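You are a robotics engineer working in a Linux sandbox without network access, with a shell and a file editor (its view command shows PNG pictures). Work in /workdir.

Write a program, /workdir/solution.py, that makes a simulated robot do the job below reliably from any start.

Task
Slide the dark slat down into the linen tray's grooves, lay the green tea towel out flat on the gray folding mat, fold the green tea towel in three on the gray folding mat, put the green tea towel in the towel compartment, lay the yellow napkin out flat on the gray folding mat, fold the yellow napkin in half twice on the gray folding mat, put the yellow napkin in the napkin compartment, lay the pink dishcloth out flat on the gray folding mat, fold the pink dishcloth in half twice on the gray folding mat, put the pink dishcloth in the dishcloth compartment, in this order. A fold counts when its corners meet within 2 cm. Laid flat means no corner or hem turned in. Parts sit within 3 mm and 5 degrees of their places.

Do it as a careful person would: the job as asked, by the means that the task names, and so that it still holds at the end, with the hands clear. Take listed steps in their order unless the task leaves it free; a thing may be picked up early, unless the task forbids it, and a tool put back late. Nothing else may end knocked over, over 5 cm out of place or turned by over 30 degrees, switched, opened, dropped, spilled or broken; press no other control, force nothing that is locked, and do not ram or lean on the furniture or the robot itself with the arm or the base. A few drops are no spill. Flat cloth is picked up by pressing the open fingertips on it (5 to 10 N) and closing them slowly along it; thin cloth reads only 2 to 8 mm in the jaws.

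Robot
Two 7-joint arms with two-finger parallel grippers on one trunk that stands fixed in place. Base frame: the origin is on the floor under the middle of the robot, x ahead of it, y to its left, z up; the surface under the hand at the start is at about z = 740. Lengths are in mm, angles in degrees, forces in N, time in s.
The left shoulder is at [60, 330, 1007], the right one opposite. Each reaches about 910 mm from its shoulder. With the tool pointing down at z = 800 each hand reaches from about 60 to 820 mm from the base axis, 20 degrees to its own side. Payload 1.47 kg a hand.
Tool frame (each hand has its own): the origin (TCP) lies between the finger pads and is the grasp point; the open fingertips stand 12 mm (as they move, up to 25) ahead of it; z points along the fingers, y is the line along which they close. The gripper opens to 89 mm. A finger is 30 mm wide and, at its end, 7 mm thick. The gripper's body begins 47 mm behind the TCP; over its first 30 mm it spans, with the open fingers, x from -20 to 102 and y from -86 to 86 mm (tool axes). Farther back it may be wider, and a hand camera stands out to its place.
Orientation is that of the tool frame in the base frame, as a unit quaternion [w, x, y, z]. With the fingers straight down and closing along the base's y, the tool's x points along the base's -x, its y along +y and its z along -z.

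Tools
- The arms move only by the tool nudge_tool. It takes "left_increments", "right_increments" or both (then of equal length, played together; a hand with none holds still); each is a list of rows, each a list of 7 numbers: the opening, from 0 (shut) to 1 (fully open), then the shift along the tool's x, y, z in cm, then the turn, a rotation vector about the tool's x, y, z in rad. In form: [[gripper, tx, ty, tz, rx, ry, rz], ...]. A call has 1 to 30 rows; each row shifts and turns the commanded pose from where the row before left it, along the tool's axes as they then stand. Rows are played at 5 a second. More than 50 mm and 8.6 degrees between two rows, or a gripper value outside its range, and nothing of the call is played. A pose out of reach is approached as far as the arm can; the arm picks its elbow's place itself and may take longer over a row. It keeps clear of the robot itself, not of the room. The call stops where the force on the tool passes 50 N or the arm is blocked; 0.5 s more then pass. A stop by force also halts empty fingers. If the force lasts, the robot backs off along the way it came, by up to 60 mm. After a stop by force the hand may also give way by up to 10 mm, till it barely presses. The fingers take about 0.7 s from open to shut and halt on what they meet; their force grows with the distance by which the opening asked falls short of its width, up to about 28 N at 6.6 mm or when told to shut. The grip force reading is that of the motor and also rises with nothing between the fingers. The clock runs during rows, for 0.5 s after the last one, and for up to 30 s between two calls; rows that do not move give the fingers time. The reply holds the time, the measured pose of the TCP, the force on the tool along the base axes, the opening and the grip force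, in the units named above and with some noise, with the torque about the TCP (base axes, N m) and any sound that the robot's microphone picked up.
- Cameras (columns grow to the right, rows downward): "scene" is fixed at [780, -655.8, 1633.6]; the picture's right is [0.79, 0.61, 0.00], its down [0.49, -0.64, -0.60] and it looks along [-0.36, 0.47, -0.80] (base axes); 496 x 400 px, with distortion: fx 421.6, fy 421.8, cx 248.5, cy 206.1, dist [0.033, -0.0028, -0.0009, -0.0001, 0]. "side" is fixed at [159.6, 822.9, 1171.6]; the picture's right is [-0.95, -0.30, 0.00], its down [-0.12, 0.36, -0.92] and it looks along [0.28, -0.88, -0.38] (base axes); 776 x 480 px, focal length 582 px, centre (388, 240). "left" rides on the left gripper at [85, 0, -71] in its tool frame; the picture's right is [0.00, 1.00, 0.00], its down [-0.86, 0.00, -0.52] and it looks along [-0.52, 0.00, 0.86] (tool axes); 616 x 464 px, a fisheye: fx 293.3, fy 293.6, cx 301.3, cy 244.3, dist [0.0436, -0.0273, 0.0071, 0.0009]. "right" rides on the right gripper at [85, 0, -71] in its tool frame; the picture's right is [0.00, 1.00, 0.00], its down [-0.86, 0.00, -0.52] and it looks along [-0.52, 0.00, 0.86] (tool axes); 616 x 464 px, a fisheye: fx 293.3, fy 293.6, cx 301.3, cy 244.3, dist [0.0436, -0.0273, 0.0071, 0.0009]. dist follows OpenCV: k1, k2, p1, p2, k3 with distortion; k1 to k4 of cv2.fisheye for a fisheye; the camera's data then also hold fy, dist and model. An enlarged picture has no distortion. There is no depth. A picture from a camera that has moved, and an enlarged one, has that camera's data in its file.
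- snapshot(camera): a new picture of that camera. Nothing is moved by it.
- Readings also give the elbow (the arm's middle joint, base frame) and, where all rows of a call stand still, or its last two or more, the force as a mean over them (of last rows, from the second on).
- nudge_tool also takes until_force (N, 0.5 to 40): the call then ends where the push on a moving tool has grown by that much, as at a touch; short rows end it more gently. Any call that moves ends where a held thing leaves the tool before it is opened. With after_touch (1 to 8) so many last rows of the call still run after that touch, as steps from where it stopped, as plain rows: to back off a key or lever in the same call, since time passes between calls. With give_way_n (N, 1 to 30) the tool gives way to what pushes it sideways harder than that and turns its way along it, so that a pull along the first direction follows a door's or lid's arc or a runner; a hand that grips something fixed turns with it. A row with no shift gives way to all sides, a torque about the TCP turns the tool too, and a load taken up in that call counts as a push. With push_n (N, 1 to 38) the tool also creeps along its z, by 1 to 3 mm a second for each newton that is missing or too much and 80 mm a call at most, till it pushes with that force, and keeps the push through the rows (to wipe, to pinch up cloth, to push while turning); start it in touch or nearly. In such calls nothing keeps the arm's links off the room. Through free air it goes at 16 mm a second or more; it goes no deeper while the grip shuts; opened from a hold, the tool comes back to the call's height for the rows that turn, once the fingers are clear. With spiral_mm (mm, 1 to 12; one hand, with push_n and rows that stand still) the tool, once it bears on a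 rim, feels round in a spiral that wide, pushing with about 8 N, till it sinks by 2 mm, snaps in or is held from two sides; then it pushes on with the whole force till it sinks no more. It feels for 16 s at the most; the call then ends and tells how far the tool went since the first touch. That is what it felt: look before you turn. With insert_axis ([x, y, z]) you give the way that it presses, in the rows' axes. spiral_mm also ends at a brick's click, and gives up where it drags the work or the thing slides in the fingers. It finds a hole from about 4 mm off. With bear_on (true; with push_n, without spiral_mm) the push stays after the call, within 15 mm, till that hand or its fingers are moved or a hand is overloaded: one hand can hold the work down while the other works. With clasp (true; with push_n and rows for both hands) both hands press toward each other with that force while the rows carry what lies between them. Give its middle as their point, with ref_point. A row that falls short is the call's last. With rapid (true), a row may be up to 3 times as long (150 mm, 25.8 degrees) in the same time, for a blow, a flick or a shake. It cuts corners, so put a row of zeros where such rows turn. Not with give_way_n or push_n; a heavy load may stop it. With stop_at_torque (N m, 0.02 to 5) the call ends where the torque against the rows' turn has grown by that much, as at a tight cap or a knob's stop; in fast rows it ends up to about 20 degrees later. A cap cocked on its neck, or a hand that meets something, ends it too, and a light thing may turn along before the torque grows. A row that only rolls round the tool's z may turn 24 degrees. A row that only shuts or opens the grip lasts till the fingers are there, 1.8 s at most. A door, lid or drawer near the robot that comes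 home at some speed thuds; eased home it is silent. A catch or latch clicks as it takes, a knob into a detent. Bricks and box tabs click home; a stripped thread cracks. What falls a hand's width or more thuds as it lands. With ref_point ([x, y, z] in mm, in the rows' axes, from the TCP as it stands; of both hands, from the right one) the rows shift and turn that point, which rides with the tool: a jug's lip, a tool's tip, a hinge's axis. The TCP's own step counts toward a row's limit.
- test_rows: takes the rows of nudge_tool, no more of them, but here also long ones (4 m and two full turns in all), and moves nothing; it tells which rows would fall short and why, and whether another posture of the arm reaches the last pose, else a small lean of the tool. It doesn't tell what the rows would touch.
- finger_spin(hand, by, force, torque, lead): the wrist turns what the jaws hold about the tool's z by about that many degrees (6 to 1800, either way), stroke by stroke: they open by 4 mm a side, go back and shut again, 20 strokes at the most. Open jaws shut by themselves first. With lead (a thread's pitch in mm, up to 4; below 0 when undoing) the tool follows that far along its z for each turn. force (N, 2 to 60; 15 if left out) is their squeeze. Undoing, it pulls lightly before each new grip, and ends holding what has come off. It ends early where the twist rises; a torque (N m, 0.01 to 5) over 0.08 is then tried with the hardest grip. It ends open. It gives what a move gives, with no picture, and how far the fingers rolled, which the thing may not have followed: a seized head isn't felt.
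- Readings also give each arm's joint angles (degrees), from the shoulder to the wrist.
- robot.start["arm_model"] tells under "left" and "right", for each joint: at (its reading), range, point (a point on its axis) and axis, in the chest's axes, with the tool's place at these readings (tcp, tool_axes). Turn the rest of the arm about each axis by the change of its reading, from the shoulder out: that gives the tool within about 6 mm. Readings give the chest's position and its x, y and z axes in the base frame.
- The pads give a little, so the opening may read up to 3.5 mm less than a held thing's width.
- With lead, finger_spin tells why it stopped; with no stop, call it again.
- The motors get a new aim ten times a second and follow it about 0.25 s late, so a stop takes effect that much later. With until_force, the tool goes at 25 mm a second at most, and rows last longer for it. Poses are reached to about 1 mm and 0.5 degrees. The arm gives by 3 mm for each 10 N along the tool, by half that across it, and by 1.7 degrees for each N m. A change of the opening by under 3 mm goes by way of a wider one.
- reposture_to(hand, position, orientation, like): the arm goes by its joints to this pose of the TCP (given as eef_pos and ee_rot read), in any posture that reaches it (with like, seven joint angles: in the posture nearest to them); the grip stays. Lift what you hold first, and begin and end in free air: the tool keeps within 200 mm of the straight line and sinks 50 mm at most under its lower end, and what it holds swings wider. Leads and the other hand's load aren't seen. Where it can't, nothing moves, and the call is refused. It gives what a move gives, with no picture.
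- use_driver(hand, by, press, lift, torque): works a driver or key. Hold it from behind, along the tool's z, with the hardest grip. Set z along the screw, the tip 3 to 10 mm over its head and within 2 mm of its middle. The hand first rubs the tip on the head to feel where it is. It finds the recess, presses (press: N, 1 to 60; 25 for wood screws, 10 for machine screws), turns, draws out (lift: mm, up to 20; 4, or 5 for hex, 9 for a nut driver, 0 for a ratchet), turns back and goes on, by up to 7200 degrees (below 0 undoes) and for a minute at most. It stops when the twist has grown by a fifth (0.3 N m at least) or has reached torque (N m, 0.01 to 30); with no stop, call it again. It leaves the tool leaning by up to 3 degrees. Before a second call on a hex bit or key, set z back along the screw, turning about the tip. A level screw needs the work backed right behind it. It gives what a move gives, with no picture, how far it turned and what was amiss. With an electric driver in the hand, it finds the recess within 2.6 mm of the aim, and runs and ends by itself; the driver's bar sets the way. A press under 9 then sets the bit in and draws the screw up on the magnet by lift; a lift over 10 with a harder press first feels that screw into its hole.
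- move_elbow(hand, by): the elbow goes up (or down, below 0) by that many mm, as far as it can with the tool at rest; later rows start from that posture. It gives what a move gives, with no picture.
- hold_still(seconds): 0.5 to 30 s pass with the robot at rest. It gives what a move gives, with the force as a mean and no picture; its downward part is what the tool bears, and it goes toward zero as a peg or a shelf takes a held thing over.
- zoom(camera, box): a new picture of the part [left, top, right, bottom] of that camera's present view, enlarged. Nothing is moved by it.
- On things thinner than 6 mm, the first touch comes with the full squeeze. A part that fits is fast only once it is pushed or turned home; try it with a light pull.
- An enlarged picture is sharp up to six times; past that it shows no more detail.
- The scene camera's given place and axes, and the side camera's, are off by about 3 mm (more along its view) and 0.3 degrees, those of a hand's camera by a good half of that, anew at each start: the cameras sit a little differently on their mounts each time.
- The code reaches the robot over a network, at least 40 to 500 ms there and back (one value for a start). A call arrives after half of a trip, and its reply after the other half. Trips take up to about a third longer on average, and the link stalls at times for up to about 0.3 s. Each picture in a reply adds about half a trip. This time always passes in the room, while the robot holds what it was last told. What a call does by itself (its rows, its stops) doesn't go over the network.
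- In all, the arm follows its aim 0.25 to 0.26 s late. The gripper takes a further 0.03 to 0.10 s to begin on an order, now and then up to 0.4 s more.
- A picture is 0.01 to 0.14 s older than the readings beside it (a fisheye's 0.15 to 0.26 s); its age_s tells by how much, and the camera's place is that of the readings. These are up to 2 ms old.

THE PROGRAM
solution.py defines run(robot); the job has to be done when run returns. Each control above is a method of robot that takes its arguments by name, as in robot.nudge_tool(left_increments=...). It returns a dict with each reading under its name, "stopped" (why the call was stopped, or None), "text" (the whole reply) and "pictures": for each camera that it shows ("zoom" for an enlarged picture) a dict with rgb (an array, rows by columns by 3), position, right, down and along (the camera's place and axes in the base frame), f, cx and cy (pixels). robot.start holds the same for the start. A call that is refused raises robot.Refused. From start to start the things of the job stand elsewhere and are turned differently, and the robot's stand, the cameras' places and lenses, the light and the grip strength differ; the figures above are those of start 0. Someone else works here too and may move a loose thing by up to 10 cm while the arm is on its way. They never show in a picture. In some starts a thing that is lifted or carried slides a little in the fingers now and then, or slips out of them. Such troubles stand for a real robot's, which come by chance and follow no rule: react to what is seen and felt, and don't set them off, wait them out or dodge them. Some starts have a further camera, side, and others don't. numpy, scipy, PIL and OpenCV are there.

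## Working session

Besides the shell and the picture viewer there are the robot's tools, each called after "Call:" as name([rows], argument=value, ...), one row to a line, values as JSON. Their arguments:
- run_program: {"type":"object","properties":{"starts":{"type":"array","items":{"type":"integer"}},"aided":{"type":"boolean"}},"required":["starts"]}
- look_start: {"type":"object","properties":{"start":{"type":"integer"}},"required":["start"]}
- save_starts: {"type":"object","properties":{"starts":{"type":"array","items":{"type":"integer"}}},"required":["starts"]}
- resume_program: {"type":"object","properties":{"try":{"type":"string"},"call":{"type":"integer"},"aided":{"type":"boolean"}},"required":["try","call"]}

Start 0 reads:
time_s: 0.0
left_eef_pos: [431.9, 166.4, 1074.3]
left_ee_rot: [0.0, 0.0, 1.0, 0.0]
left_force: [-0.3, 0.7, -0.8]
left_moment: [0.0, -0.01, -0.05]
left_width: 88.6
left_grip_force: 0.0
left_joint angles: [39.5, -14.5, -13.6, 114.0, -3.4, 80.1, -153.1]
left_elbow: [47.7, 355.7, 1302.4]
right_eef_pos: [407.1, -220.3, 1091.6]
right_ee_rot: [0.0, 0.0, 1.0, 0.0]
right_force: [-0.2, -0.1, -0.2]
right_moment: [0.0, -0.02, 0.0]
right_width: 89.0
right_grip_force: 0.1
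right_joint angles: [79.7, -35.2, -44.3, 116.9, -23.8, 89.9, -138.8]
right_elbow: [71.1, -472.0, 1268.2]
chest position: [0.0, 0.0, 1007.0]
chest axes: [[1.0, 0.0004, 0.0], [-0.0004, 1.0, 0.0], [0.0, 0.0, 1.0]]
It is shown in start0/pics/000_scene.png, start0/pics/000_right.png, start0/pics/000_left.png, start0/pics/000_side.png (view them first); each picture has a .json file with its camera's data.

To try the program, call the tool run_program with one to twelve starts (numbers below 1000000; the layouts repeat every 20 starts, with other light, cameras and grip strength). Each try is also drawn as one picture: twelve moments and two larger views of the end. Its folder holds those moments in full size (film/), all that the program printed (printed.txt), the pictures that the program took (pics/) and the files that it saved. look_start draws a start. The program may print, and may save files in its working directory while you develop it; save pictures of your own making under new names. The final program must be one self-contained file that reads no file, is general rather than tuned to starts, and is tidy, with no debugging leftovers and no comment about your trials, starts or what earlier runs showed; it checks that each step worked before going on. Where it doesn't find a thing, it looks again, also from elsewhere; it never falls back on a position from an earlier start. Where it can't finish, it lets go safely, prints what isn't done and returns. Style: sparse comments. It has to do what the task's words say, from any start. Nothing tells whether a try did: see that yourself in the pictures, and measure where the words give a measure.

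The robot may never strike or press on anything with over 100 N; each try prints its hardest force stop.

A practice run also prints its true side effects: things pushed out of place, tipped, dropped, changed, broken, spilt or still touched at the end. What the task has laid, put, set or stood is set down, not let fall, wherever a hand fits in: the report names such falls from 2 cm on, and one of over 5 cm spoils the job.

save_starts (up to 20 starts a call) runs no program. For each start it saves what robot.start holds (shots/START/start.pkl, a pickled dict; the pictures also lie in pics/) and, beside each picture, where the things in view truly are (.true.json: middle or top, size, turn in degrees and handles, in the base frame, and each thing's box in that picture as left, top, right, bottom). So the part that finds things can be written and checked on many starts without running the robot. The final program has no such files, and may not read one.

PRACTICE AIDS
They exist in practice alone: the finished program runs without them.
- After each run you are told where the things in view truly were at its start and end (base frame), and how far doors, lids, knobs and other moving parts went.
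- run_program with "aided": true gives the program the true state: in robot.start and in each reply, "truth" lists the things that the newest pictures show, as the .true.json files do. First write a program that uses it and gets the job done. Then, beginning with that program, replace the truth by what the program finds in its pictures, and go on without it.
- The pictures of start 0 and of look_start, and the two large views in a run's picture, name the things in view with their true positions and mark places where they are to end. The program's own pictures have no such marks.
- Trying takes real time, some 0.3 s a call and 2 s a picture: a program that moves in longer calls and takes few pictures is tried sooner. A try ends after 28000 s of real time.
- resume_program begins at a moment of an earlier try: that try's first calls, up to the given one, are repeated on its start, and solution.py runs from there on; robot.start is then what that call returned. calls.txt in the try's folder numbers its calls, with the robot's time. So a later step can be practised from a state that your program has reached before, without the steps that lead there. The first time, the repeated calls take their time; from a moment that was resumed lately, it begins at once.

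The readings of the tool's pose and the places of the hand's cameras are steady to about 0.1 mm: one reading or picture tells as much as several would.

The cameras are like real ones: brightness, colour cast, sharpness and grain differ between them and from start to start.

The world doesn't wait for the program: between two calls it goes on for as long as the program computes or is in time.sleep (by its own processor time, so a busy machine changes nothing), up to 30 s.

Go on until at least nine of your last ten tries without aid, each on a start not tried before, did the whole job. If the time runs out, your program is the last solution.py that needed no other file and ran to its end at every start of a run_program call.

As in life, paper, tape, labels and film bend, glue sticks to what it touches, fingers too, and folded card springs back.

```bash
cd /workdir; ls -laR . | head -50; cat start0/pics/*.json; nproc; free -g; python3 -c "import cv2, scipy, numpy; print(cv2.__version__, scipy.__version__, numpy.__version__)"; python3 --version
```

```text
.:
total 16
drwxr-xr-x  4 agent agent 4096 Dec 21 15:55 .
drwxr-xr-x 22 root  root  4096 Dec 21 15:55 ..
drwxr-xr-x  2 agent agent 4096 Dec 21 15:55 pics
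drwxr-xr-x  3 agent agent 4096 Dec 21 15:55 start0

./pics:
total 8
drwxr-xr-x 2 agent agent 4096 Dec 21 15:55 .
drwxr-xr-x 4 agent agent 4096 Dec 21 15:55 ..

./start0:
total 12
drwxr-xr-x 3 agent agent 4096 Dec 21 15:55 .
drwxr-xr-x 4 agent agent 4096 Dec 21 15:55 ..
drwxr-xr-x 2 agent agent 4096 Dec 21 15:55 pics

./start0/pics:
total 1412
drwxr-xr-x 2 agent agent   4096 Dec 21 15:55 .
drwxr-xr-x 3 agent agent   4096 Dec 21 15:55 ..
-rw-r--r-- 1 agent agent    270 Jan  1  1970 000_left.json
-rw-r--r-- 1 agent agent 335675 Jan  1  1970 000_left.png
-rw-r--r-- 1 agent agent    271 Jan  1  1970 000_right.json
-rw-r--r-- 1 agent agent 353925 Jan  1  1970 000_right.png
-rw-r--r-- 1 agent agent    275 Jan  1  1970 000_scene.json
-rw-r--r-- 1 agent agent 281579 Jan  1  1970 000_scene.png
-rw-r--r-- 1 agent agent    197 Jan  1  1970 000_side.json
-rw-r--r-- 1 agent agent 445767 Jan  1  1970 000_side.png
{"position": [348.0, 166.4, 1145.0], "right": [-0.0006, 1.0, 0.0026], "down": [0.8562, -0.0008, 0.5167], "along": [0.5167, 0.0025, -0.8562], "f": 293.3, "cx": 301.3, "cy": 244.3, "fy": 293.6, "dist": [0.0436, -0.0273, 0.0071, 0.0009], "model": "fisheye", "age_s": 0.172}{"position": [320.8, -220.1, 1161.7], "right": [-0.0007, 1.0, 0.0024], "down": [0.8564, -0.0007, 0.5164], "along": [0.5164, 0.0024, -0.8564], "f": 293.3, "cx": 301.3, "cy": 244.3, "fy": 293.6, "dist": [0.0436, -0.0273, 0.0071, 0.0009], "model": "fisheye", "age_s": 0.205}{"position": [780.0, -655.8, 1633.6], "right": [0.7949, 0.6067, 0.0], "down": [0.4874, -0.6386, -0.5956], "along": [-0.3613, 0.4734, -0.8033], "f": 421.6, "cx": 248.5, "cy": 206.1, "fy": 421.8, "dist": [0.033, -0.0028, -0.0009, -0.0001, 0], "model": "radial", "age_s": 0.089}{"position": [159.6, 822.9, 1171.6], "right": [-0.9534, -0.3017, 0.0], "down":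 [-0.1151, 0.3635, -0.9244], "along": [0.2789, -0.8814, -0.3813], "f": 582.5, "cx": 388.0, "cy": 240.0, "age_s": 0.111}2
               total        used        free      shared  buff/cache   available
Mem:               3           0           3           0           0           3
Swap:              0           0           0
4.12.0 1.16.1 2.3.5
Python 3.13.15
```

View /workdir/start0/pics/000_scene.png

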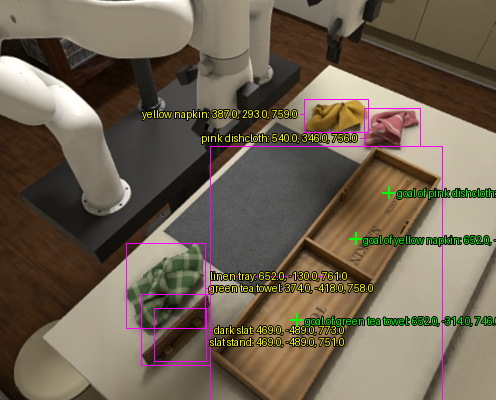

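View /workdir/start0/pics/000_right.png

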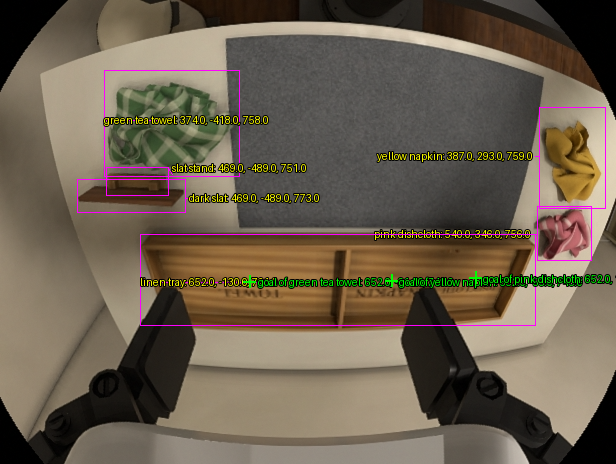

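View /workdir/start0/pics/000_left.png

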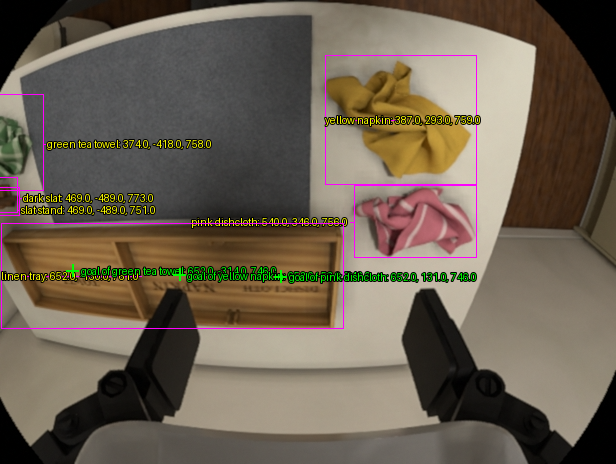

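View /workdir/start0/pics/000_side.png

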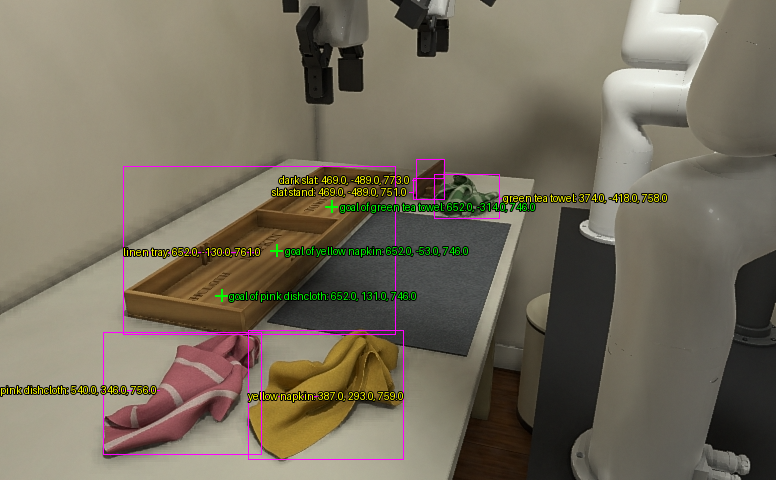

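Call:
save_starts(starts=[0,1,2,3,4,5,6,7,8,9,10,11,12,13,14,15,16,17,18,19])

```text
shots/0: start.pkl, pics/000_scene.true.json, pics/000_right.true.json, pics/000_left.true.json, pics/000_side.true.json
shots/1: start.pkl, pics/000_scene.true.json, pics/000_right.true.json, pics/000_left.true.json, pics/000_side.true.json
shots/2: start.pkl, pics/000_scene.true.json, pics/000_right.true.json, pics/000_left.true.json, pics/000_side.true.json
shots/3: start.pkl, pics/000_scene.true.json, pics/000_right.true.json, pics/000_left.true.json, pics/000_side.true.json
shots/4: start.pkl, pics/000_scene.true.json, pics/000_right.true.json, pics/000_left.true.json, pics/000_side.true.json
shots/5: start.pkl, pics/000_scene.true.json, pics/000_right.true.json, pics/000_left.true.json, pics/000_side.true.json
shots/6: start.pkl, pics/000_scene.true.json, pics/000_right.true.json, pics/000_left.true.json, pics/000_side.true.json
shots/7: start.pkl, pics/000_scene.true.json, pics/000_right.true.json, pics/000_left.true.json, pics/000_side.true.json
shots/8: start.pkl, pics/000_scene.true.json, pics/000_right.true.json, pics/000_left.true.json, pics/000_side.true.json
shots/9: start.pkl, pics/000_scene.true.json, pics/000_right.true.json, pics/000_left.true.json, pics/000_side.true.json
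shots/10: start.pkl, pics/000_scene.true.json, pics/000_right.true.json, pics/000_left.true.json, pics/000_side.true.json
shots/11: start.pkl, pics/000_scene.true.json, pics/000_right.true.json, pics/000_left.true.json, pics/000_side.true.json
shots/12: start.pkl, pics/000_scene.true.json, pics/000_right.true.json, pics/000_left.true.json, pics/000_side.true.json
shots/13: start.pkl, pics/000_scene.true.json, pics/000_right.true.json, pics/000_left.true.json, pics/000_side.true.json
shots/14: start.pkl, pics/000_scene.true.json, pics/000_right.true.json, pics/000_left.true.json, pics/000_side.true.json
shots/15: start.pkl, pics/000_scene.true.json, pics/000_right.true.json, pics/000_left.true.json, pics/000_side.true.json
shots/16: start.pkl, pics/000_scene.true.json, pics/000_right.true.json, pics/000_left.true.json, pics/000_side.true.json
shots/17: start.pkl, pics/000_scene.true.json, pics/000_right.true.json, pics/000_left.true.json, pics/000_side.true.json
shots/18: start.pkl, pics/000_scene.true.json, pics/000_right.true.json, pics/000_left.true.json, pics/000_side.true.json
shots/19: start.pkl, pics/000_scene.true.json, pics/000_right.true.json, pics/000_left.true.json, pics/000_side.true.json
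```

```bash
cd /workdir; ls shots/0 shots/0/pics; cat shots/0/pics/000_scene.true.json; echo; python3 -c "
import pickle, pprint
d=pickle.load(open('shots/0/start.pkl','rb'))
for k,v in d.items():
    if k=='pictures':
        for c,p in v.items(): print(c,{a:(b.shape if a=='rgb' else b) for a,b in p.items()})
    else:
        print(k); pprint.pprint(v,width=200)
"; pip list 2>/dev/null; which gcc g++ cc clang
```

```text
shots/0:
pics
start.pkl

shots/0/pics:
000_left.json
000_left.png
000_left.true.json
000_right.json
000_right.png
000_right.true.json
000_scene.json
000_scene.png
000_scene.true.json
000_side.json
000_side.png
000_side.true.json
{"time_s": 0.0, "things": [{"name": "dark slat", "centre": [469.0, -489.0, 773.0], "size": [8.0, 174.0, 50.0], "yaw": -6.0, "tilt": 0, "foot_top_z": [748.0, 798.0], "box": [141, 294, 210, 365]}, {"name": "green tea towel", "centre": [374.0, -418.0, 758.0], "corners": [[307.0, -489.0, 752.0], [418.0, -513.0, 750.0], [426.0, -357.0, 758.0], [358.0, -313.0, 774.0]], "top_z": 804.0, "box": [126, 243, 205, 328]}, {"name": "gray folding mat", "top": [401.0, -70.0, 743.0], "size": [500.0, 290.0], "yaw": -90.0}, {"name": "towel compartment", "top": [652.0, -314.0, 746.0], "size": [326.0, 172.0], "yaw": -90.0}, {"name": "yellow napkin", "centre": [387.0, 293.0, 759.0], "corners": [[310.0, 293.0, 741.0], [351.0, 198.0, 754.0], [472.0, 328.0, 741.0], [400.0, 419.0, 744.0]], "top_z": 792.0, "box": [304, 99, 368, 132]}, {"name": "napkin compartment", "top": [652.0, -53.0, 746.0], "size": [172.0, 172.0], "yaw": -90.0}, {"name": "pink dishcloth", "centre": [540.0, 346.0, 756.0], "corners": [[517.0, 250.0, 756.0], [596.0, 293.0, 756.0], [603.0, 435.0, 743.0], [529.0, 435.0, 752.0]], "top_z": 789.0, "box": [364, 108, 420, 146]}, {"name": "dishcloth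 compartment", "top": [652.0, 131.0, 746.0], "size": [172.0, 172.0], "yaw": -90.0}, {"name": "linen tray", "centre": [652.0, -130.0, 761.0], "size": [714.0, 192.0, 42.0], "yaw": -90.0, "tilt": 0, "foot_top_z": [740.0, 782.0], "box": [210, 146, 442, 414]}, {"name": "slat stand", "centre": [469.0, -489.0, 751.0], "size": [50.0, 110.0, 22.0], "yaw": -6.0, "tilt": 0, "foot_top_z": [740.0, 762.0], "box": [154, 308, 206, 361]}]}
stopped
None
text
('time_s: 0.0\n'
 'left_eef_pos: [431.9, 166.4, 1074.3]\n'
 'left_ee_rot: [0.0, 0.0, 1.0, 0.0]\n'
 'left_force: [-0.3, 0.7, -0.8]\n'
 'left_moment: [0.0, -0.01, -0.05]\n'
 'left_width: 88.6\n'
 'left_grip_force: 0.0\n'
 'left_joint angles: [39.5, -14.5, -13.6, 114.0, -3.4, 80.1, -153.1]\n'
 'left_elbow: [47.7, 355.7, 1302.4]\n'
 'right_eef_pos: [407.1, -220.3, 1091.6]\n'
 'right_ee_rot: [0.0, 0.0, 1.0, 0.0]\n'
 'right_force: [-0.2, -0.1, -0.2]\n'
 'right_moment: [0.0, -0.02, 0.0]\n'
 'right_width: 89.0\n'
 'right_grip_force: 0.1\n'
 'right_joint angles: [79.7, -35.2, -44.3, 116.9, -23.8, 89.9, -138.8]\n'
 'right_elbow: [71.1, -472.0, 1268.2]\n'
 'chest position: [0.0, 0.0, 1007.0]\n'
 'chest axes: [[1.0, 0.0004, 0.0], [-0.0004, 1.0, 0.0], [0.0, 0.0, 1.0]]')
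time_s
0.0
left_eef_pos
[431.9, 166.4, 1074.3]
left_ee_rot
[0.0, 0.0, 1.0, 0.0]
left_force
[-0.3, 0.7, -0.8]
left_moment
[0.0, -0.01, -0.05]
left_width
88.6
left_grip_force
0.0
left_joint angles
[39.5, -14.5, -13.6, 114.0, -3.4, 80.1, -153.1]
left_elbow
[47.7, 355.7, 1302.4]
right_eef_pos
[407.1, -220.3, 1091.6]
right_ee_rot
[0.0, 0.0, 1.0, 0.0]
right_force
[-0.2, -0.1, -0.2]
right_moment
[0.0, -0.02, 0.0]
right_width
89.0
right_grip_force
0.1
right_joint angles
[79.7, -35.2, -44.3, 116.9, -23.8, 89.9, -138.8]
right_elbow
[71.1, -472.0, 1268.2]
chest position
[0.0, 0.0, 1007.0]
chest axes
[[1.0, 0.0004, 0.0], [-0.0004, 1.0, 0.0], [0.0, 0.0, 1.0]]
scene {'position': array([ 780. , -655.8, 1633.6]), 'right': array([0.7949, 0.6067, 0.    ]), 'down': array([ 0.4874, -0.6386, -0.5956]), 'along': array([-0.3613,  0.4734, -0.8033]), 'f': 421.6, 'cx': 248.5, 'cy': 206.1, 'fy': 421.8, 'dist': array([ 0.033 , -0.0028, -0.0009, -0.0001,  0.    ]), 'model': 'radial', 'age_s': 0.089, 'rgb': (400, 496, 3)}
right {'position': array([ 320.8, -220.1, 1161.7]), 'right': array([-7.0e-04,  1.0e+00,  2.4e-03]), 'down': array([ 8.564e-01, -7.000e-04,  5.164e-01]), 'along': array([ 0.5164,  0.0024, -0.8564]), 'f': 293.3, 'cx': 301.3, 'cy': 244.3, 'fy': 293.6, 'dist': array([ 0.0436, -0.0273,  0.0071,  0.0009]), 'model': 'fisheye', 'age_s': 0.205, 'rgb': (464, 616, 3)}
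left {'position': array([ 348. ,  166.4, 1145. ]), 'right': array([-6.0e-04,  1.0e+00,  2.6e-03]), 'down': array([ 8.562e-01, -8.000e-04,  5.167e-01]), 'along': array([ 0.5167,  0.0025, -0.8562]), 'f': 293.3, 'cx': 301.3, 'cy': 244.3, 'fy': 293.6, 'dist': array([ 0.0436, -0.0273,  0.0071,  0.0009]), 'model': 'fisheye', 'age_s': 0.172, 'rgb': (464, 616, 3)}
side {'position': array([ 159.6,  822.9, 1171.6]), 'right': array([-0.9534, -0.3017,  0.    ]), 'down': array([-0.1151,  0.3635, -0.9244]), 'along': array([ 0.2789, -0.8814, -0.3813]), 'f': 582.5, 'cx': 388.0, 'cy': 240.0, 'age_s': 0.111, 'rgb': (480, 776, 3)}
arm_model
{'left': {'at': [39.47, -14.53, -13.61, 114.02, -3.44, 80.14, -153.11],
          'axis': [[0.0, 0.0, -1.0], [0.6357, 0.7719, 0.0], [0.1937, -0.1595, -0.968], [0.442, 0.8951, -0.0591], [-0.8789, 0.4452, 0.1712], [0.4519, 0.8921, 0.0001], [0.0, -0.0001, 1.0]],
          'point': [[60.0, 330.0, 0.0], [60.0, 330.0, 0.0], [3.2, 376.7, 283.6], [49.2, 354.9, 296.4], [364.2, 200.5, 314.0], [364.2, 200.5, 314.0], [431.9, 166.2, 217.0]],
          'range': [[-175.0, 175.0], [-116.0, 118.0], [-175.0, 175.0], [-3.0, 181.0], [-175.0, 175.0], [-95.0, 178.0], [-175.0, 175.0]],
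          'slides': [False, False, False, False, False, False, False],
          'tcp': [431.9, 166.2, 67.2],
          'tool_axes': [[-1.0, -0.0004, 0.0], [-0.0004, 1.0, 0.0001], [0.0, 0.0001, -1.0]]},
 'right': {'at': [79.7, -35.24, -44.29, 116.92, -23.76, 89.9, -138.83],
           'axis': [[0.0, 0.0, 1.0], [-0.9839, 0.1788, 0.0], [-0.1032, -0.5676, 0.8168], [-0.6023, 0.6892, 0.4029], [0.7525, 0.6586, -0.0016], [-0.6586, 0.7525, 0.0], [0.0001, 0.0001, -1.0]],
           'point': [[60.0, -330.0, 0.0], [60.0, -330.0, 0.0], [29.8, -496.3, 239.3], [71.3, -472.7, 261.0], [349.7, -270.5, 331.4], [349.7, -270.5, 331.4], [406.9, -220.5, 234.4]],
           'range': [[-175.0, 175.0], [-116.0, 118.0], [-175.0, 175.0], [-3.0, 181.0], [-175.0, 175.0], [-95.0, 178.0], [-175.0, 175.0]],
           'slides': [False, False, False, False, False, False, False],
           'tcp': [406.9, -220.5, 84.6],
           'tool_axes': [[-1.0, -0.0004, -0.0001], [-0.0004, 1.0, 0.0001], [0.0001, 0.0001, -1.0]]}}which: no gcc in (/usr/local/sbin:/usr/local/bin:/usr/sbin:/usr/bin:/sbin:/bin)
which: no g++ in (/usr/local/sbin:/usr/local/bin:/usr/sbin:/usr/bin:/sbin:/bin)
which: no cc in (/usr/local/sbin:/usr/local/bin:/usr/sbin:/usr/bin:/sbin:/bin)
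which: no clang in (/usr/local/sbin:/usr/local/bin:/usr/sbin:/usr/bin:/sbin:/bin)
```

View /tmp/m_scene.png

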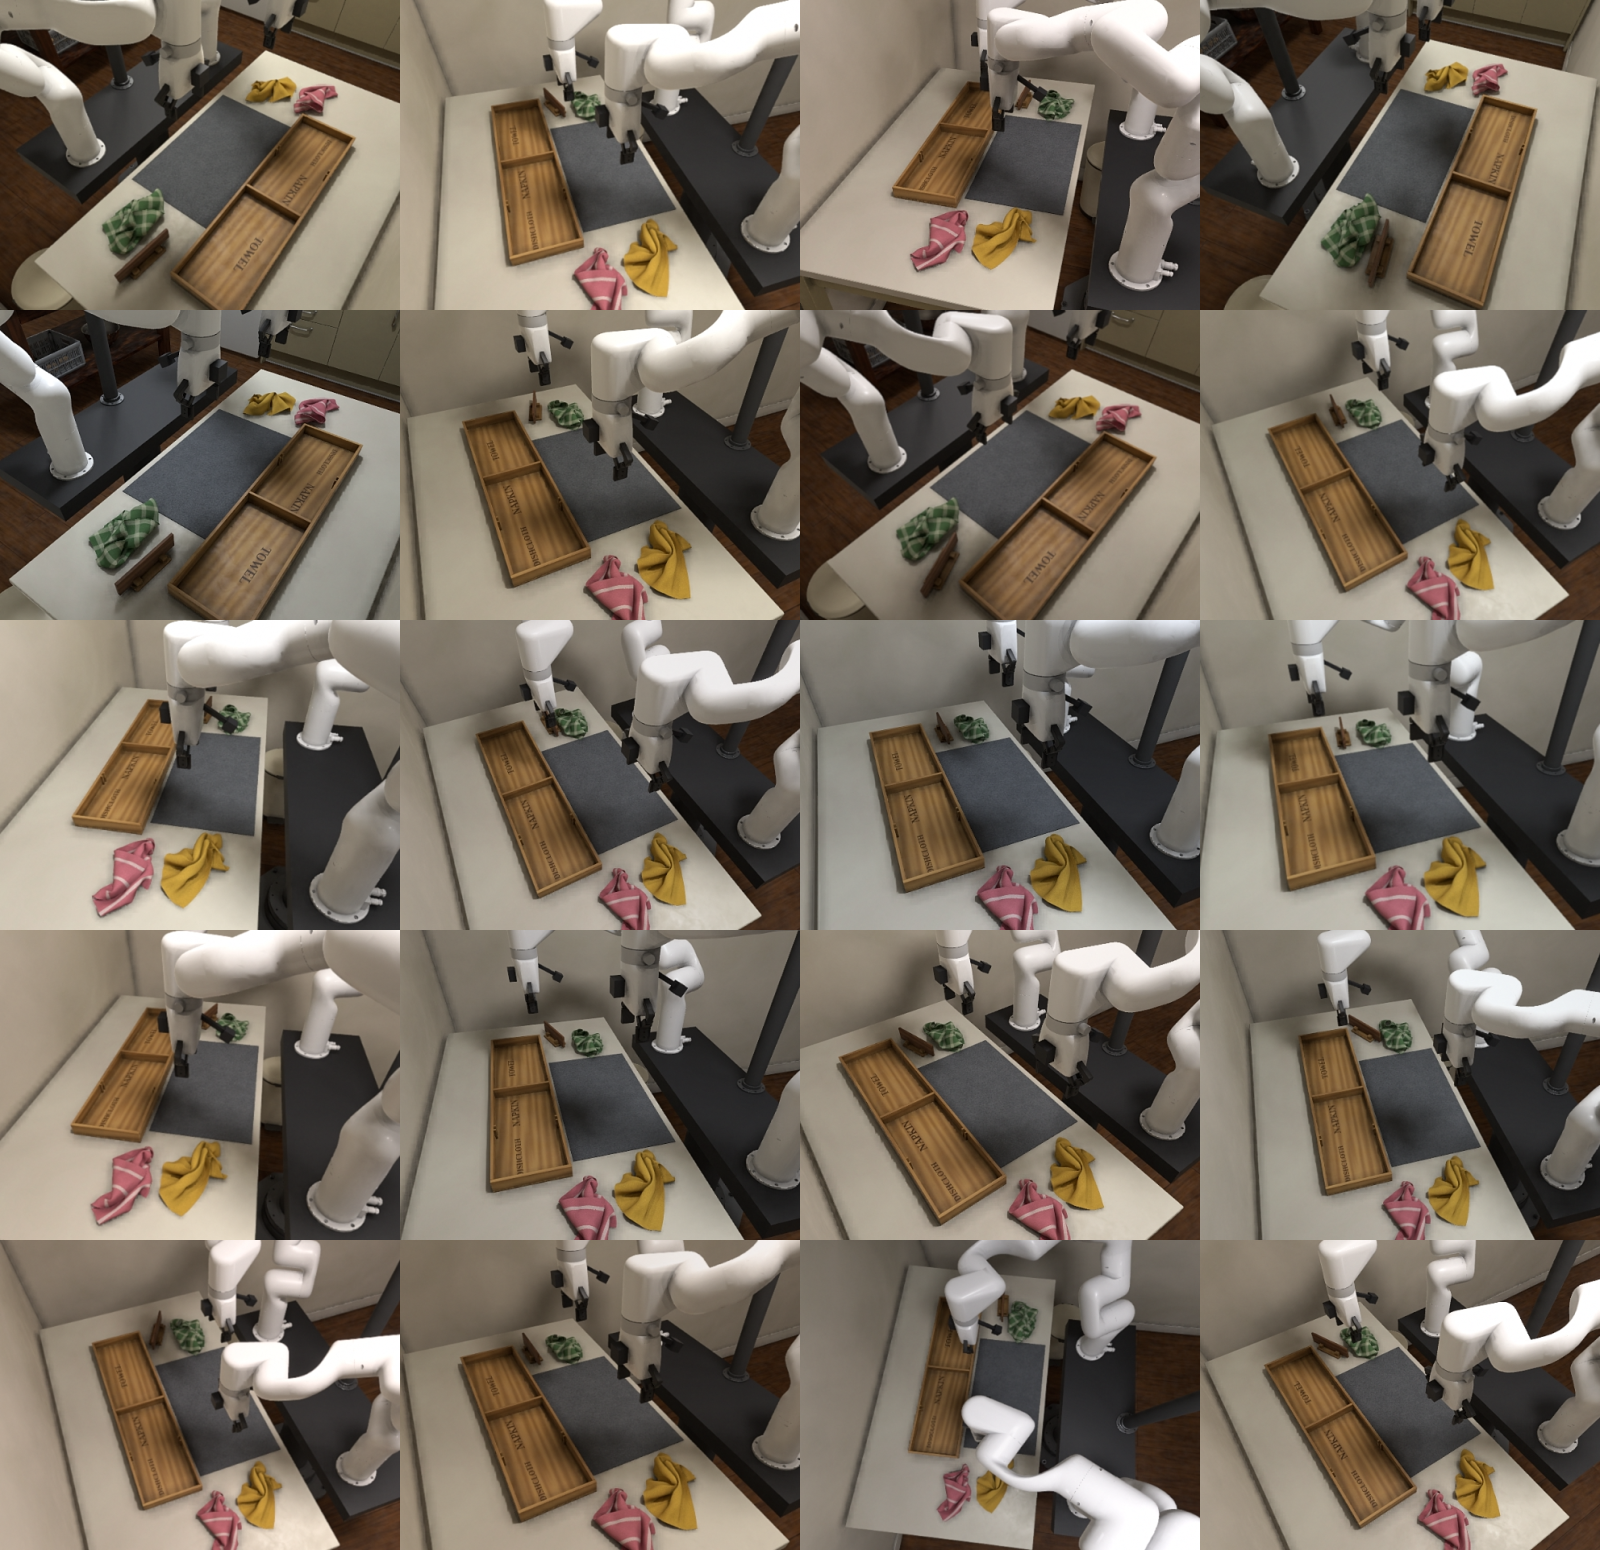

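```bash
cd /workdir; mkdir -p dev; cat > dev/cam.py <<'E'
import numpy as np, cv2, json
def load(path):
    p=json.load(open(path.replace('.png','.json')))
    for k in ('position','right','down','along','dist'):
        if k in p: p[k]=np.array(p[k],float)
    p['rgb']=cv2.imread(path)[:,:,::-1].copy()
    return p
def project(p,P):
    d=np.asarray(P,float)-p['position']
    x,y,z=d@p['right'],d@p['down'],d@p['along']
    fx,fy=p['f'],p.get('fy',p['f'])
    m=p.get('model')
    if m=='fisheye':
        r=np.hypot(x,y)+1e-9; t=np.arctan2(r,z); k=p['dist']; t2=t*t
        s=t*(1+t2*(k[0]+t2*(k[1]+t2*(k[2]+t2*k[3]))))/r
        a,b=x*s,y*s
    else:
        a,b=x/z,y/z
        if m=='radial':
            k1,k2,p1,p2,k3=p['dist']; r2=a*a+b*b; g=1+r2*(k1+r2*(k2+r2*k3))
            a,b=a*g+2*p1*a*b+p2*(r2+2*a*a), b*g+p1*(r2+2*b*b)+2*p2*a*b
    return np.stack([fx*a+p['cx'],fy*b+p['cy']],-1)
def ortho(p,x0,x1,y0,y1,z,res=1.0,interp=cv2.INTER_CUBIC):
    xs=np.arange(x0,x1,res); ys=np.arange(y0,y1,res)
    X,Y=np.meshgrid(xs,ys,indexing='ij')
    uv=project(p,np.stack([X,Y,np.full_like(X,z)],-1)).astype(np.float32)
    return cv2.remap(p['rgb'],uv[...,0],uv[...,1],interp)
E
python3 -c "
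import sys; sys.path.insert(0,'dev')
from cam import *
a=ortho(load('shots/0/pics/000_left.png'),200,800,-650,500,743,0.75)
b=ortho(load('shots/0/pics/000_right.png'),200,800,-650,500,743,0.75)
cv2.imwrite('/tmp/o.png',np.vstack([a,b])[:,:,::-1])
"
```

```text
(no output)
```

View /tmp/o.png

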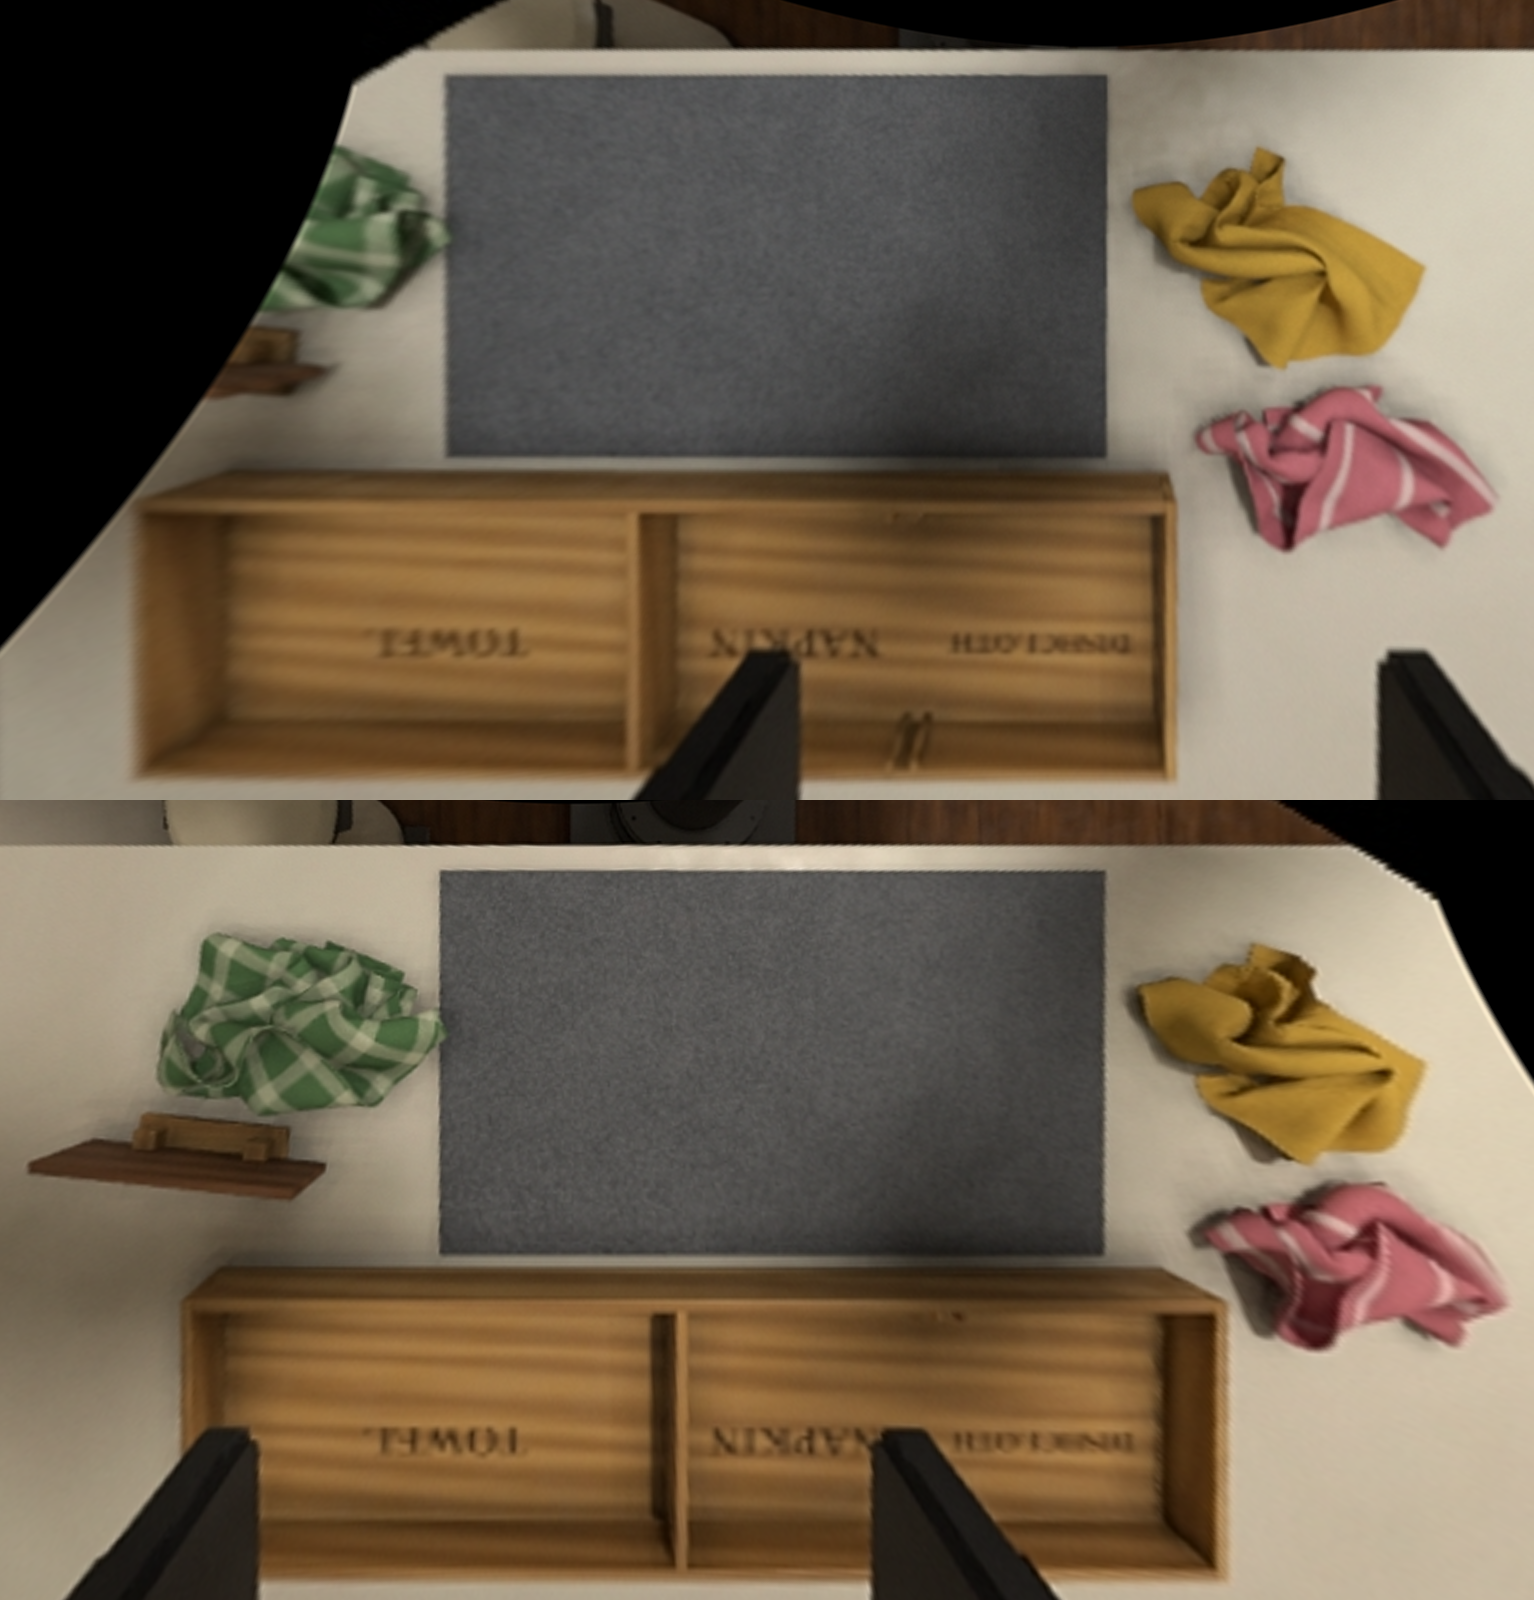

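```bash
cd /workdir; cat > dev/base.py <<'E'
import math, time
import numpy as np, cv2
from scipy.spatial.transform import Rotation as Rot

HANDS=('left','right')
DOWN=np.diag([-1.,1.,-1.])
def rz(deg): return Rot.from_euler('z',deg,degrees=True).as_matrix()
def down(yaw=0.,lean=0.,toward=0.):
    """Fingers down, turned by yaw, their tips leaning by lean toward the bearing toward."""
    a=math.radians(toward)
    return Rot.from_rotvec(math.radians(lean)*np.array([math.sin(a),-math.cos(a),0])).as_matrix()@rz(yaw)@DOWN

class Rig:
    def __init__(s,robot):
        s.robot=robot; s.t0=time.time(); s.take(robot.start)
        s.grip={h:min(1.,s.last[h+'_width']/89) for h in HANDS}
    def take(s,r):
        if 'left_eef_pos' in r: s.last=r
        return r
    def pos(s,h): return np.array(s.last[h+'_eef_pos'],float)
    def rot(s,h):
        w,x,y,z=s.last[h+'_ee_rot']; return Rot.from_quat([x,y,z,w]).as_matrix()
    def log(s,*a): print('[%.0f|%.1f]'%(time.time()-s.t0,s.last['time_s']),*a,flush=True)
    def state(s,h,tag=''):
        r=s.last
        s.log(tag,h,r[h+'_eef_pos'],'F',r[h+'_force'],'w',r[h+'_width'],'g',r[h+'_grip_force'],'q',r[h+'_joint angles'],r.get('stopped'))
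    def move(s,step=45.,turn=8.,rest=0,**kw):
        paths={h:kw.pop(h) for h in HANDS if h in kw}
        paths={h:(p if isinstance(p,list) else [p]) for h,p in paths.items()}
        cur={h:(s.pos(h),s.rot(h),s.grip[h]) for h in paths}
        rows={h:[] for h in paths}
        for i in range(max(map(len,paths.values()))):
            goal={}; n=1
            for h,p in paths.items():
                w=p[min(i,len(p)-1)]; c=cur[h]
                goal[h]=(c[0] if w[0] is None else np.array(w[0],float), c[1] if len(w)<2 or w[1] is None else w[1], c[2] if len(w)<3 or w[2] is None else w[2])
                n=max(n,math.ceil(np.linalg.norm(goal[h][0]-c[0])/step),math.ceil(math.degrees(Rot.from_matrix(c[1].T@goal[h][1]).magnitude())/turn),w[3] if len(w)>3 else 1)
            for h in paths:
                (p0,R0,g0),(p1,R1,g1)=cur[h],goal[h]
                rv=Rot.from_matrix(R0.T@R1).as_rotvec()/n
                for k in range(n):
                    R=R0@Rot.from_rotvec(rv*k).as_matrix()
                    rows[h].append([float(np.clip(g0+(g1-g0)*(k+1)/n,0,1)),*map(float,R.T@(p1-p0)/n/10),*map(float,rv)])
                cur[h]=goal[h]
        for h in paths: rows[h]+=[[cur[h][2],0,0,0,0,0,0]]*rest
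        n=len(next(iter(rows.values())))
        for i in range(0,n,30):
            r=s.take(s.robot.nudge_tool(**{h+'_increments':rows[h][i:i+30] for h in paths},**kw))
            for h in paths: s.grip[h]=rows[h][i:i+30][-1][0]
            if r['stopped']: break
        return r
    def snap(s,cam):
        r=s.take(s.robot.snapshot(camera=cam)); s.truth=r.get('truth'); return r['pictures'][cam]
E
cat > dev/e1.py <<'E'
def run(robot):
    g=Rig(robot)
    g.log('start',list(robot.start.keys()))
    r=g.move(left=([560,39,900],down(0)),right=([430,-440,930],down(0)))
    g.log(r['text'],list(r.keys()),list(r.get('pictures',{})))
    g.snap('left'); g.log('snap'); g.snap('right'); g.log('snap',g.truth)
    r=robot.zoom(camera='left',box=[230,130,380,380]); g.log('zoom',r['text'],{k:(v.shape if k=='rgb' else v) for k,v in r['pictures']['zoom'].items()})
    r=g.move(left=([670,39,880],down(0)),right=([400,-410,900],down(0)))
    g.state('left');g.state('right')
    g.snap('left'); g.snap('right')
    r=g.move(left=([410,300,900],down(0)),right=([400,-150,775],down(0)))
    g.state('left');g.state('right')
    g.snap('left')
    r=g.move(right=([400,-150,745],down(0)),step=5,until_force=4)
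    g.log(r['text'])
    r=g.move(right=(None,None,0.,10),push_n=7)
    g.log(r['text'])
    g.snap('right')
    r=g.move(right=([400,-150,850],down(0)))
    g.state('right')
    g.take(robot.hold_still(seconds=2)); g.log('held')
E
cat dev/base.py dev/e1.py > solution.py
```

```text
(no output)
```

Call:
run_program(starts=[0], aided=true)

```text
start 0: the program ran to its end; ended at 21 s after 14 calls; force stops 0; side effects: none; picture: runs/002_start0/film.png
truly, at the start (base frame, mm): dark slat middle [469.0, -489.0, 773.0], turned -6.0 degrees; green tea towel middle [374.0, -418.0, 758.0]; gray folding mat top [401.0, -70.0, 743.0], turned -90.0 degrees; towel compartment top [652.0, -314.0, 746.0], turned -90.0 degrees; yellow napkin middle [387.0, 293.0, 759.0]; napkin compartment top [652.0, -53.0, 746.0], turned -90.0 degrees; pink dishcloth middle [540.0, 346.0, 756.0]; dishcloth compartment top [652.0, 131.0, 746.0], turned -90.0 degrees; linen tray middle [652.0, -130.0, 761.0], turned -90.0 degrees; slat stand middle [469.0, -489.0, 751.0], turned -6.0 degrees
truly, at the end (base frame, mm): dark slat middle [469.0, -489.0, 773.0], turned -6.0 degrees; green tea towel middle [374.0, -418.0, 758.0]; gray folding mat top [401.0, -70.0, 743.0], turned -90.0 degrees; towel compartment top [652.0, -314.0, 746.0], turned -90.0 degrees; yellow napkin middle [387.0, 293.0, 759.0]; napkin compartment top [652.0, -53.0, 746.0], turned -90.0 degrees; pink dishcloth middle [540.0, 346.0, 756.0]; dishcloth compartment top [652.0, 131.0, 746.0], turned -90.0 degrees; linen tray middle [652.0, -130.0, 761.0], turned -90.0 degrees; slat stand middle [469.0, -489.0, 751.0], turned -6.0 degrees
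': array([ 0.5166,  0.0022, -0.8562]), 'f': 668.0, 'cx': 298.3, 'cy': 278.3, 'age_s': 0.172, 'rgb': (616, 616, 3)}
[16|5.0]  left [669.9, 40.4, 878.8] F [0.5, 0.7, -0.5] w 88.6 g 0.0 q [30.4, 47.6, -8.7, 62.1, 6.8, 70.9, -157.7] None
[16|5.0]  right [400.3, -410.1, 899.7] F [-0.7, 0.4, 0.8] w 89.0 g 0.0 q [61.9, -51.4, -66.7, 143.2, -49.2, 71.6, -153.6] None
[25|8.7]  left [411.1, 300.2, 899.0] F [-1.5, -0.6, 0.8] w 88.6 g 0.1 q [24.7, -18.5, -19.4, 146.6, -7.8, 51.3, -168.8] None
[25|8.7]  right [401.6, -150.7, 774.0] F [-0.1, -0.4, 1.0] w 89.0 g 0.1 q [128.8, -30.9, -105.3, 142.8, -50.4, 40.1, -116.1] None
[31|10.8] time_s: 10.8
left_eef_pos: [411.1, 300.2, 899.1]
left_ee_rot: [0.0, -0.001, 1.0, 0.0]
left_force: [-0.2, 0.1, 0.6]
left_moment: [-0.04, 0.02, -0.03]
left_width: 88.6
left_grip_force: 0.1
left_joint angles: [24.7, -18.6, -19.4, 146.6, -7.8, 51.3, -168.9]
left_elbow: [26.9, 364.8, 1304.4]
right_eef_pos: [400.6, -150.7, 755.2]
right_ee_rot: [0.0, 0.0, 1.0, 0.0]
right_force: [-0.3, -1.1, 1.3]
right_moment: [-0.02, -0.04, 0.02]
right_width: 89.0
right_grip_force: 0.6
right_joint angles: [133.5, -32.6, -111.1, 142.6, -54.5, 38.1, -113.3]
right_elbow: [212.8, -422.2, 1244.0]
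right joints allow a turn about the tool's z of: [310.0, -70.0]
chest position: [0.0, 0.0, 1007.0]
chest axes: [[1.0, 0.0, 0.0], [0.0, 1.0, 0.0], [0.0, 0.0, 1.0]]
stopped in row 6 (right hand): the force on the tool changed by as much as was asked; the commanded pose now lies on the row's line, as far along as the tool got
[40|16.0] time_s: 16.0
left_eef_pos: [411.1, 300.3, 899.1]
left_ee_rot: [0.0, -0.001, 1.0, 0.0]
left_force: [0.1, -0.3, -0.2]
left_mean force: [0.0, -0.18, 0.06]
left_moment: [0.01, 0.0, 0.03]
left_width: 88.6
left_grip_force: 0.1
left_joint angles: [24.7, -18.6, -19.4, 146.6, -7.8, 51.3, -168.8]
left_elbow: [26.9, 364.8, 1304.4]
right_eef_pos: [400.3, -149.9, 767.3]
right_ee_rot: [0.0, 0.001, 1.0, 0.0]
right_force: [-0.6, -0.3, 6.4]
right_mean force: [-1.25, -0.97, 9.54]
right_moment: [0.03, 0.02, -0.02]
right_width: 0.0
right_grip_force: 14.7
right_joint angles: [130.5, -31.8, -107.1, 142.8, -52.2, 39.6, -114.5]
right_elbow: [205.9, -420.9, 1247.3]
right joints allow a turn about the tool's z of: [320.0, -70.0]
chest position: [-0.1, 0.0, 1007.0]
chest axes: [[1.0, 0.0, 0.0001], [0.0, 1.0, 0.0], [-0.0001, 0.0, 1.0]]
[47|18.1]  right [400.4, -150.4, 848.5] F [0.3, -0.3, 0.2] w 0.0 g 14.7 q [109.9, -31.4, -81.1, 141.6, -40.9, 51.8, -121.4] None
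[52|20.7] held
```

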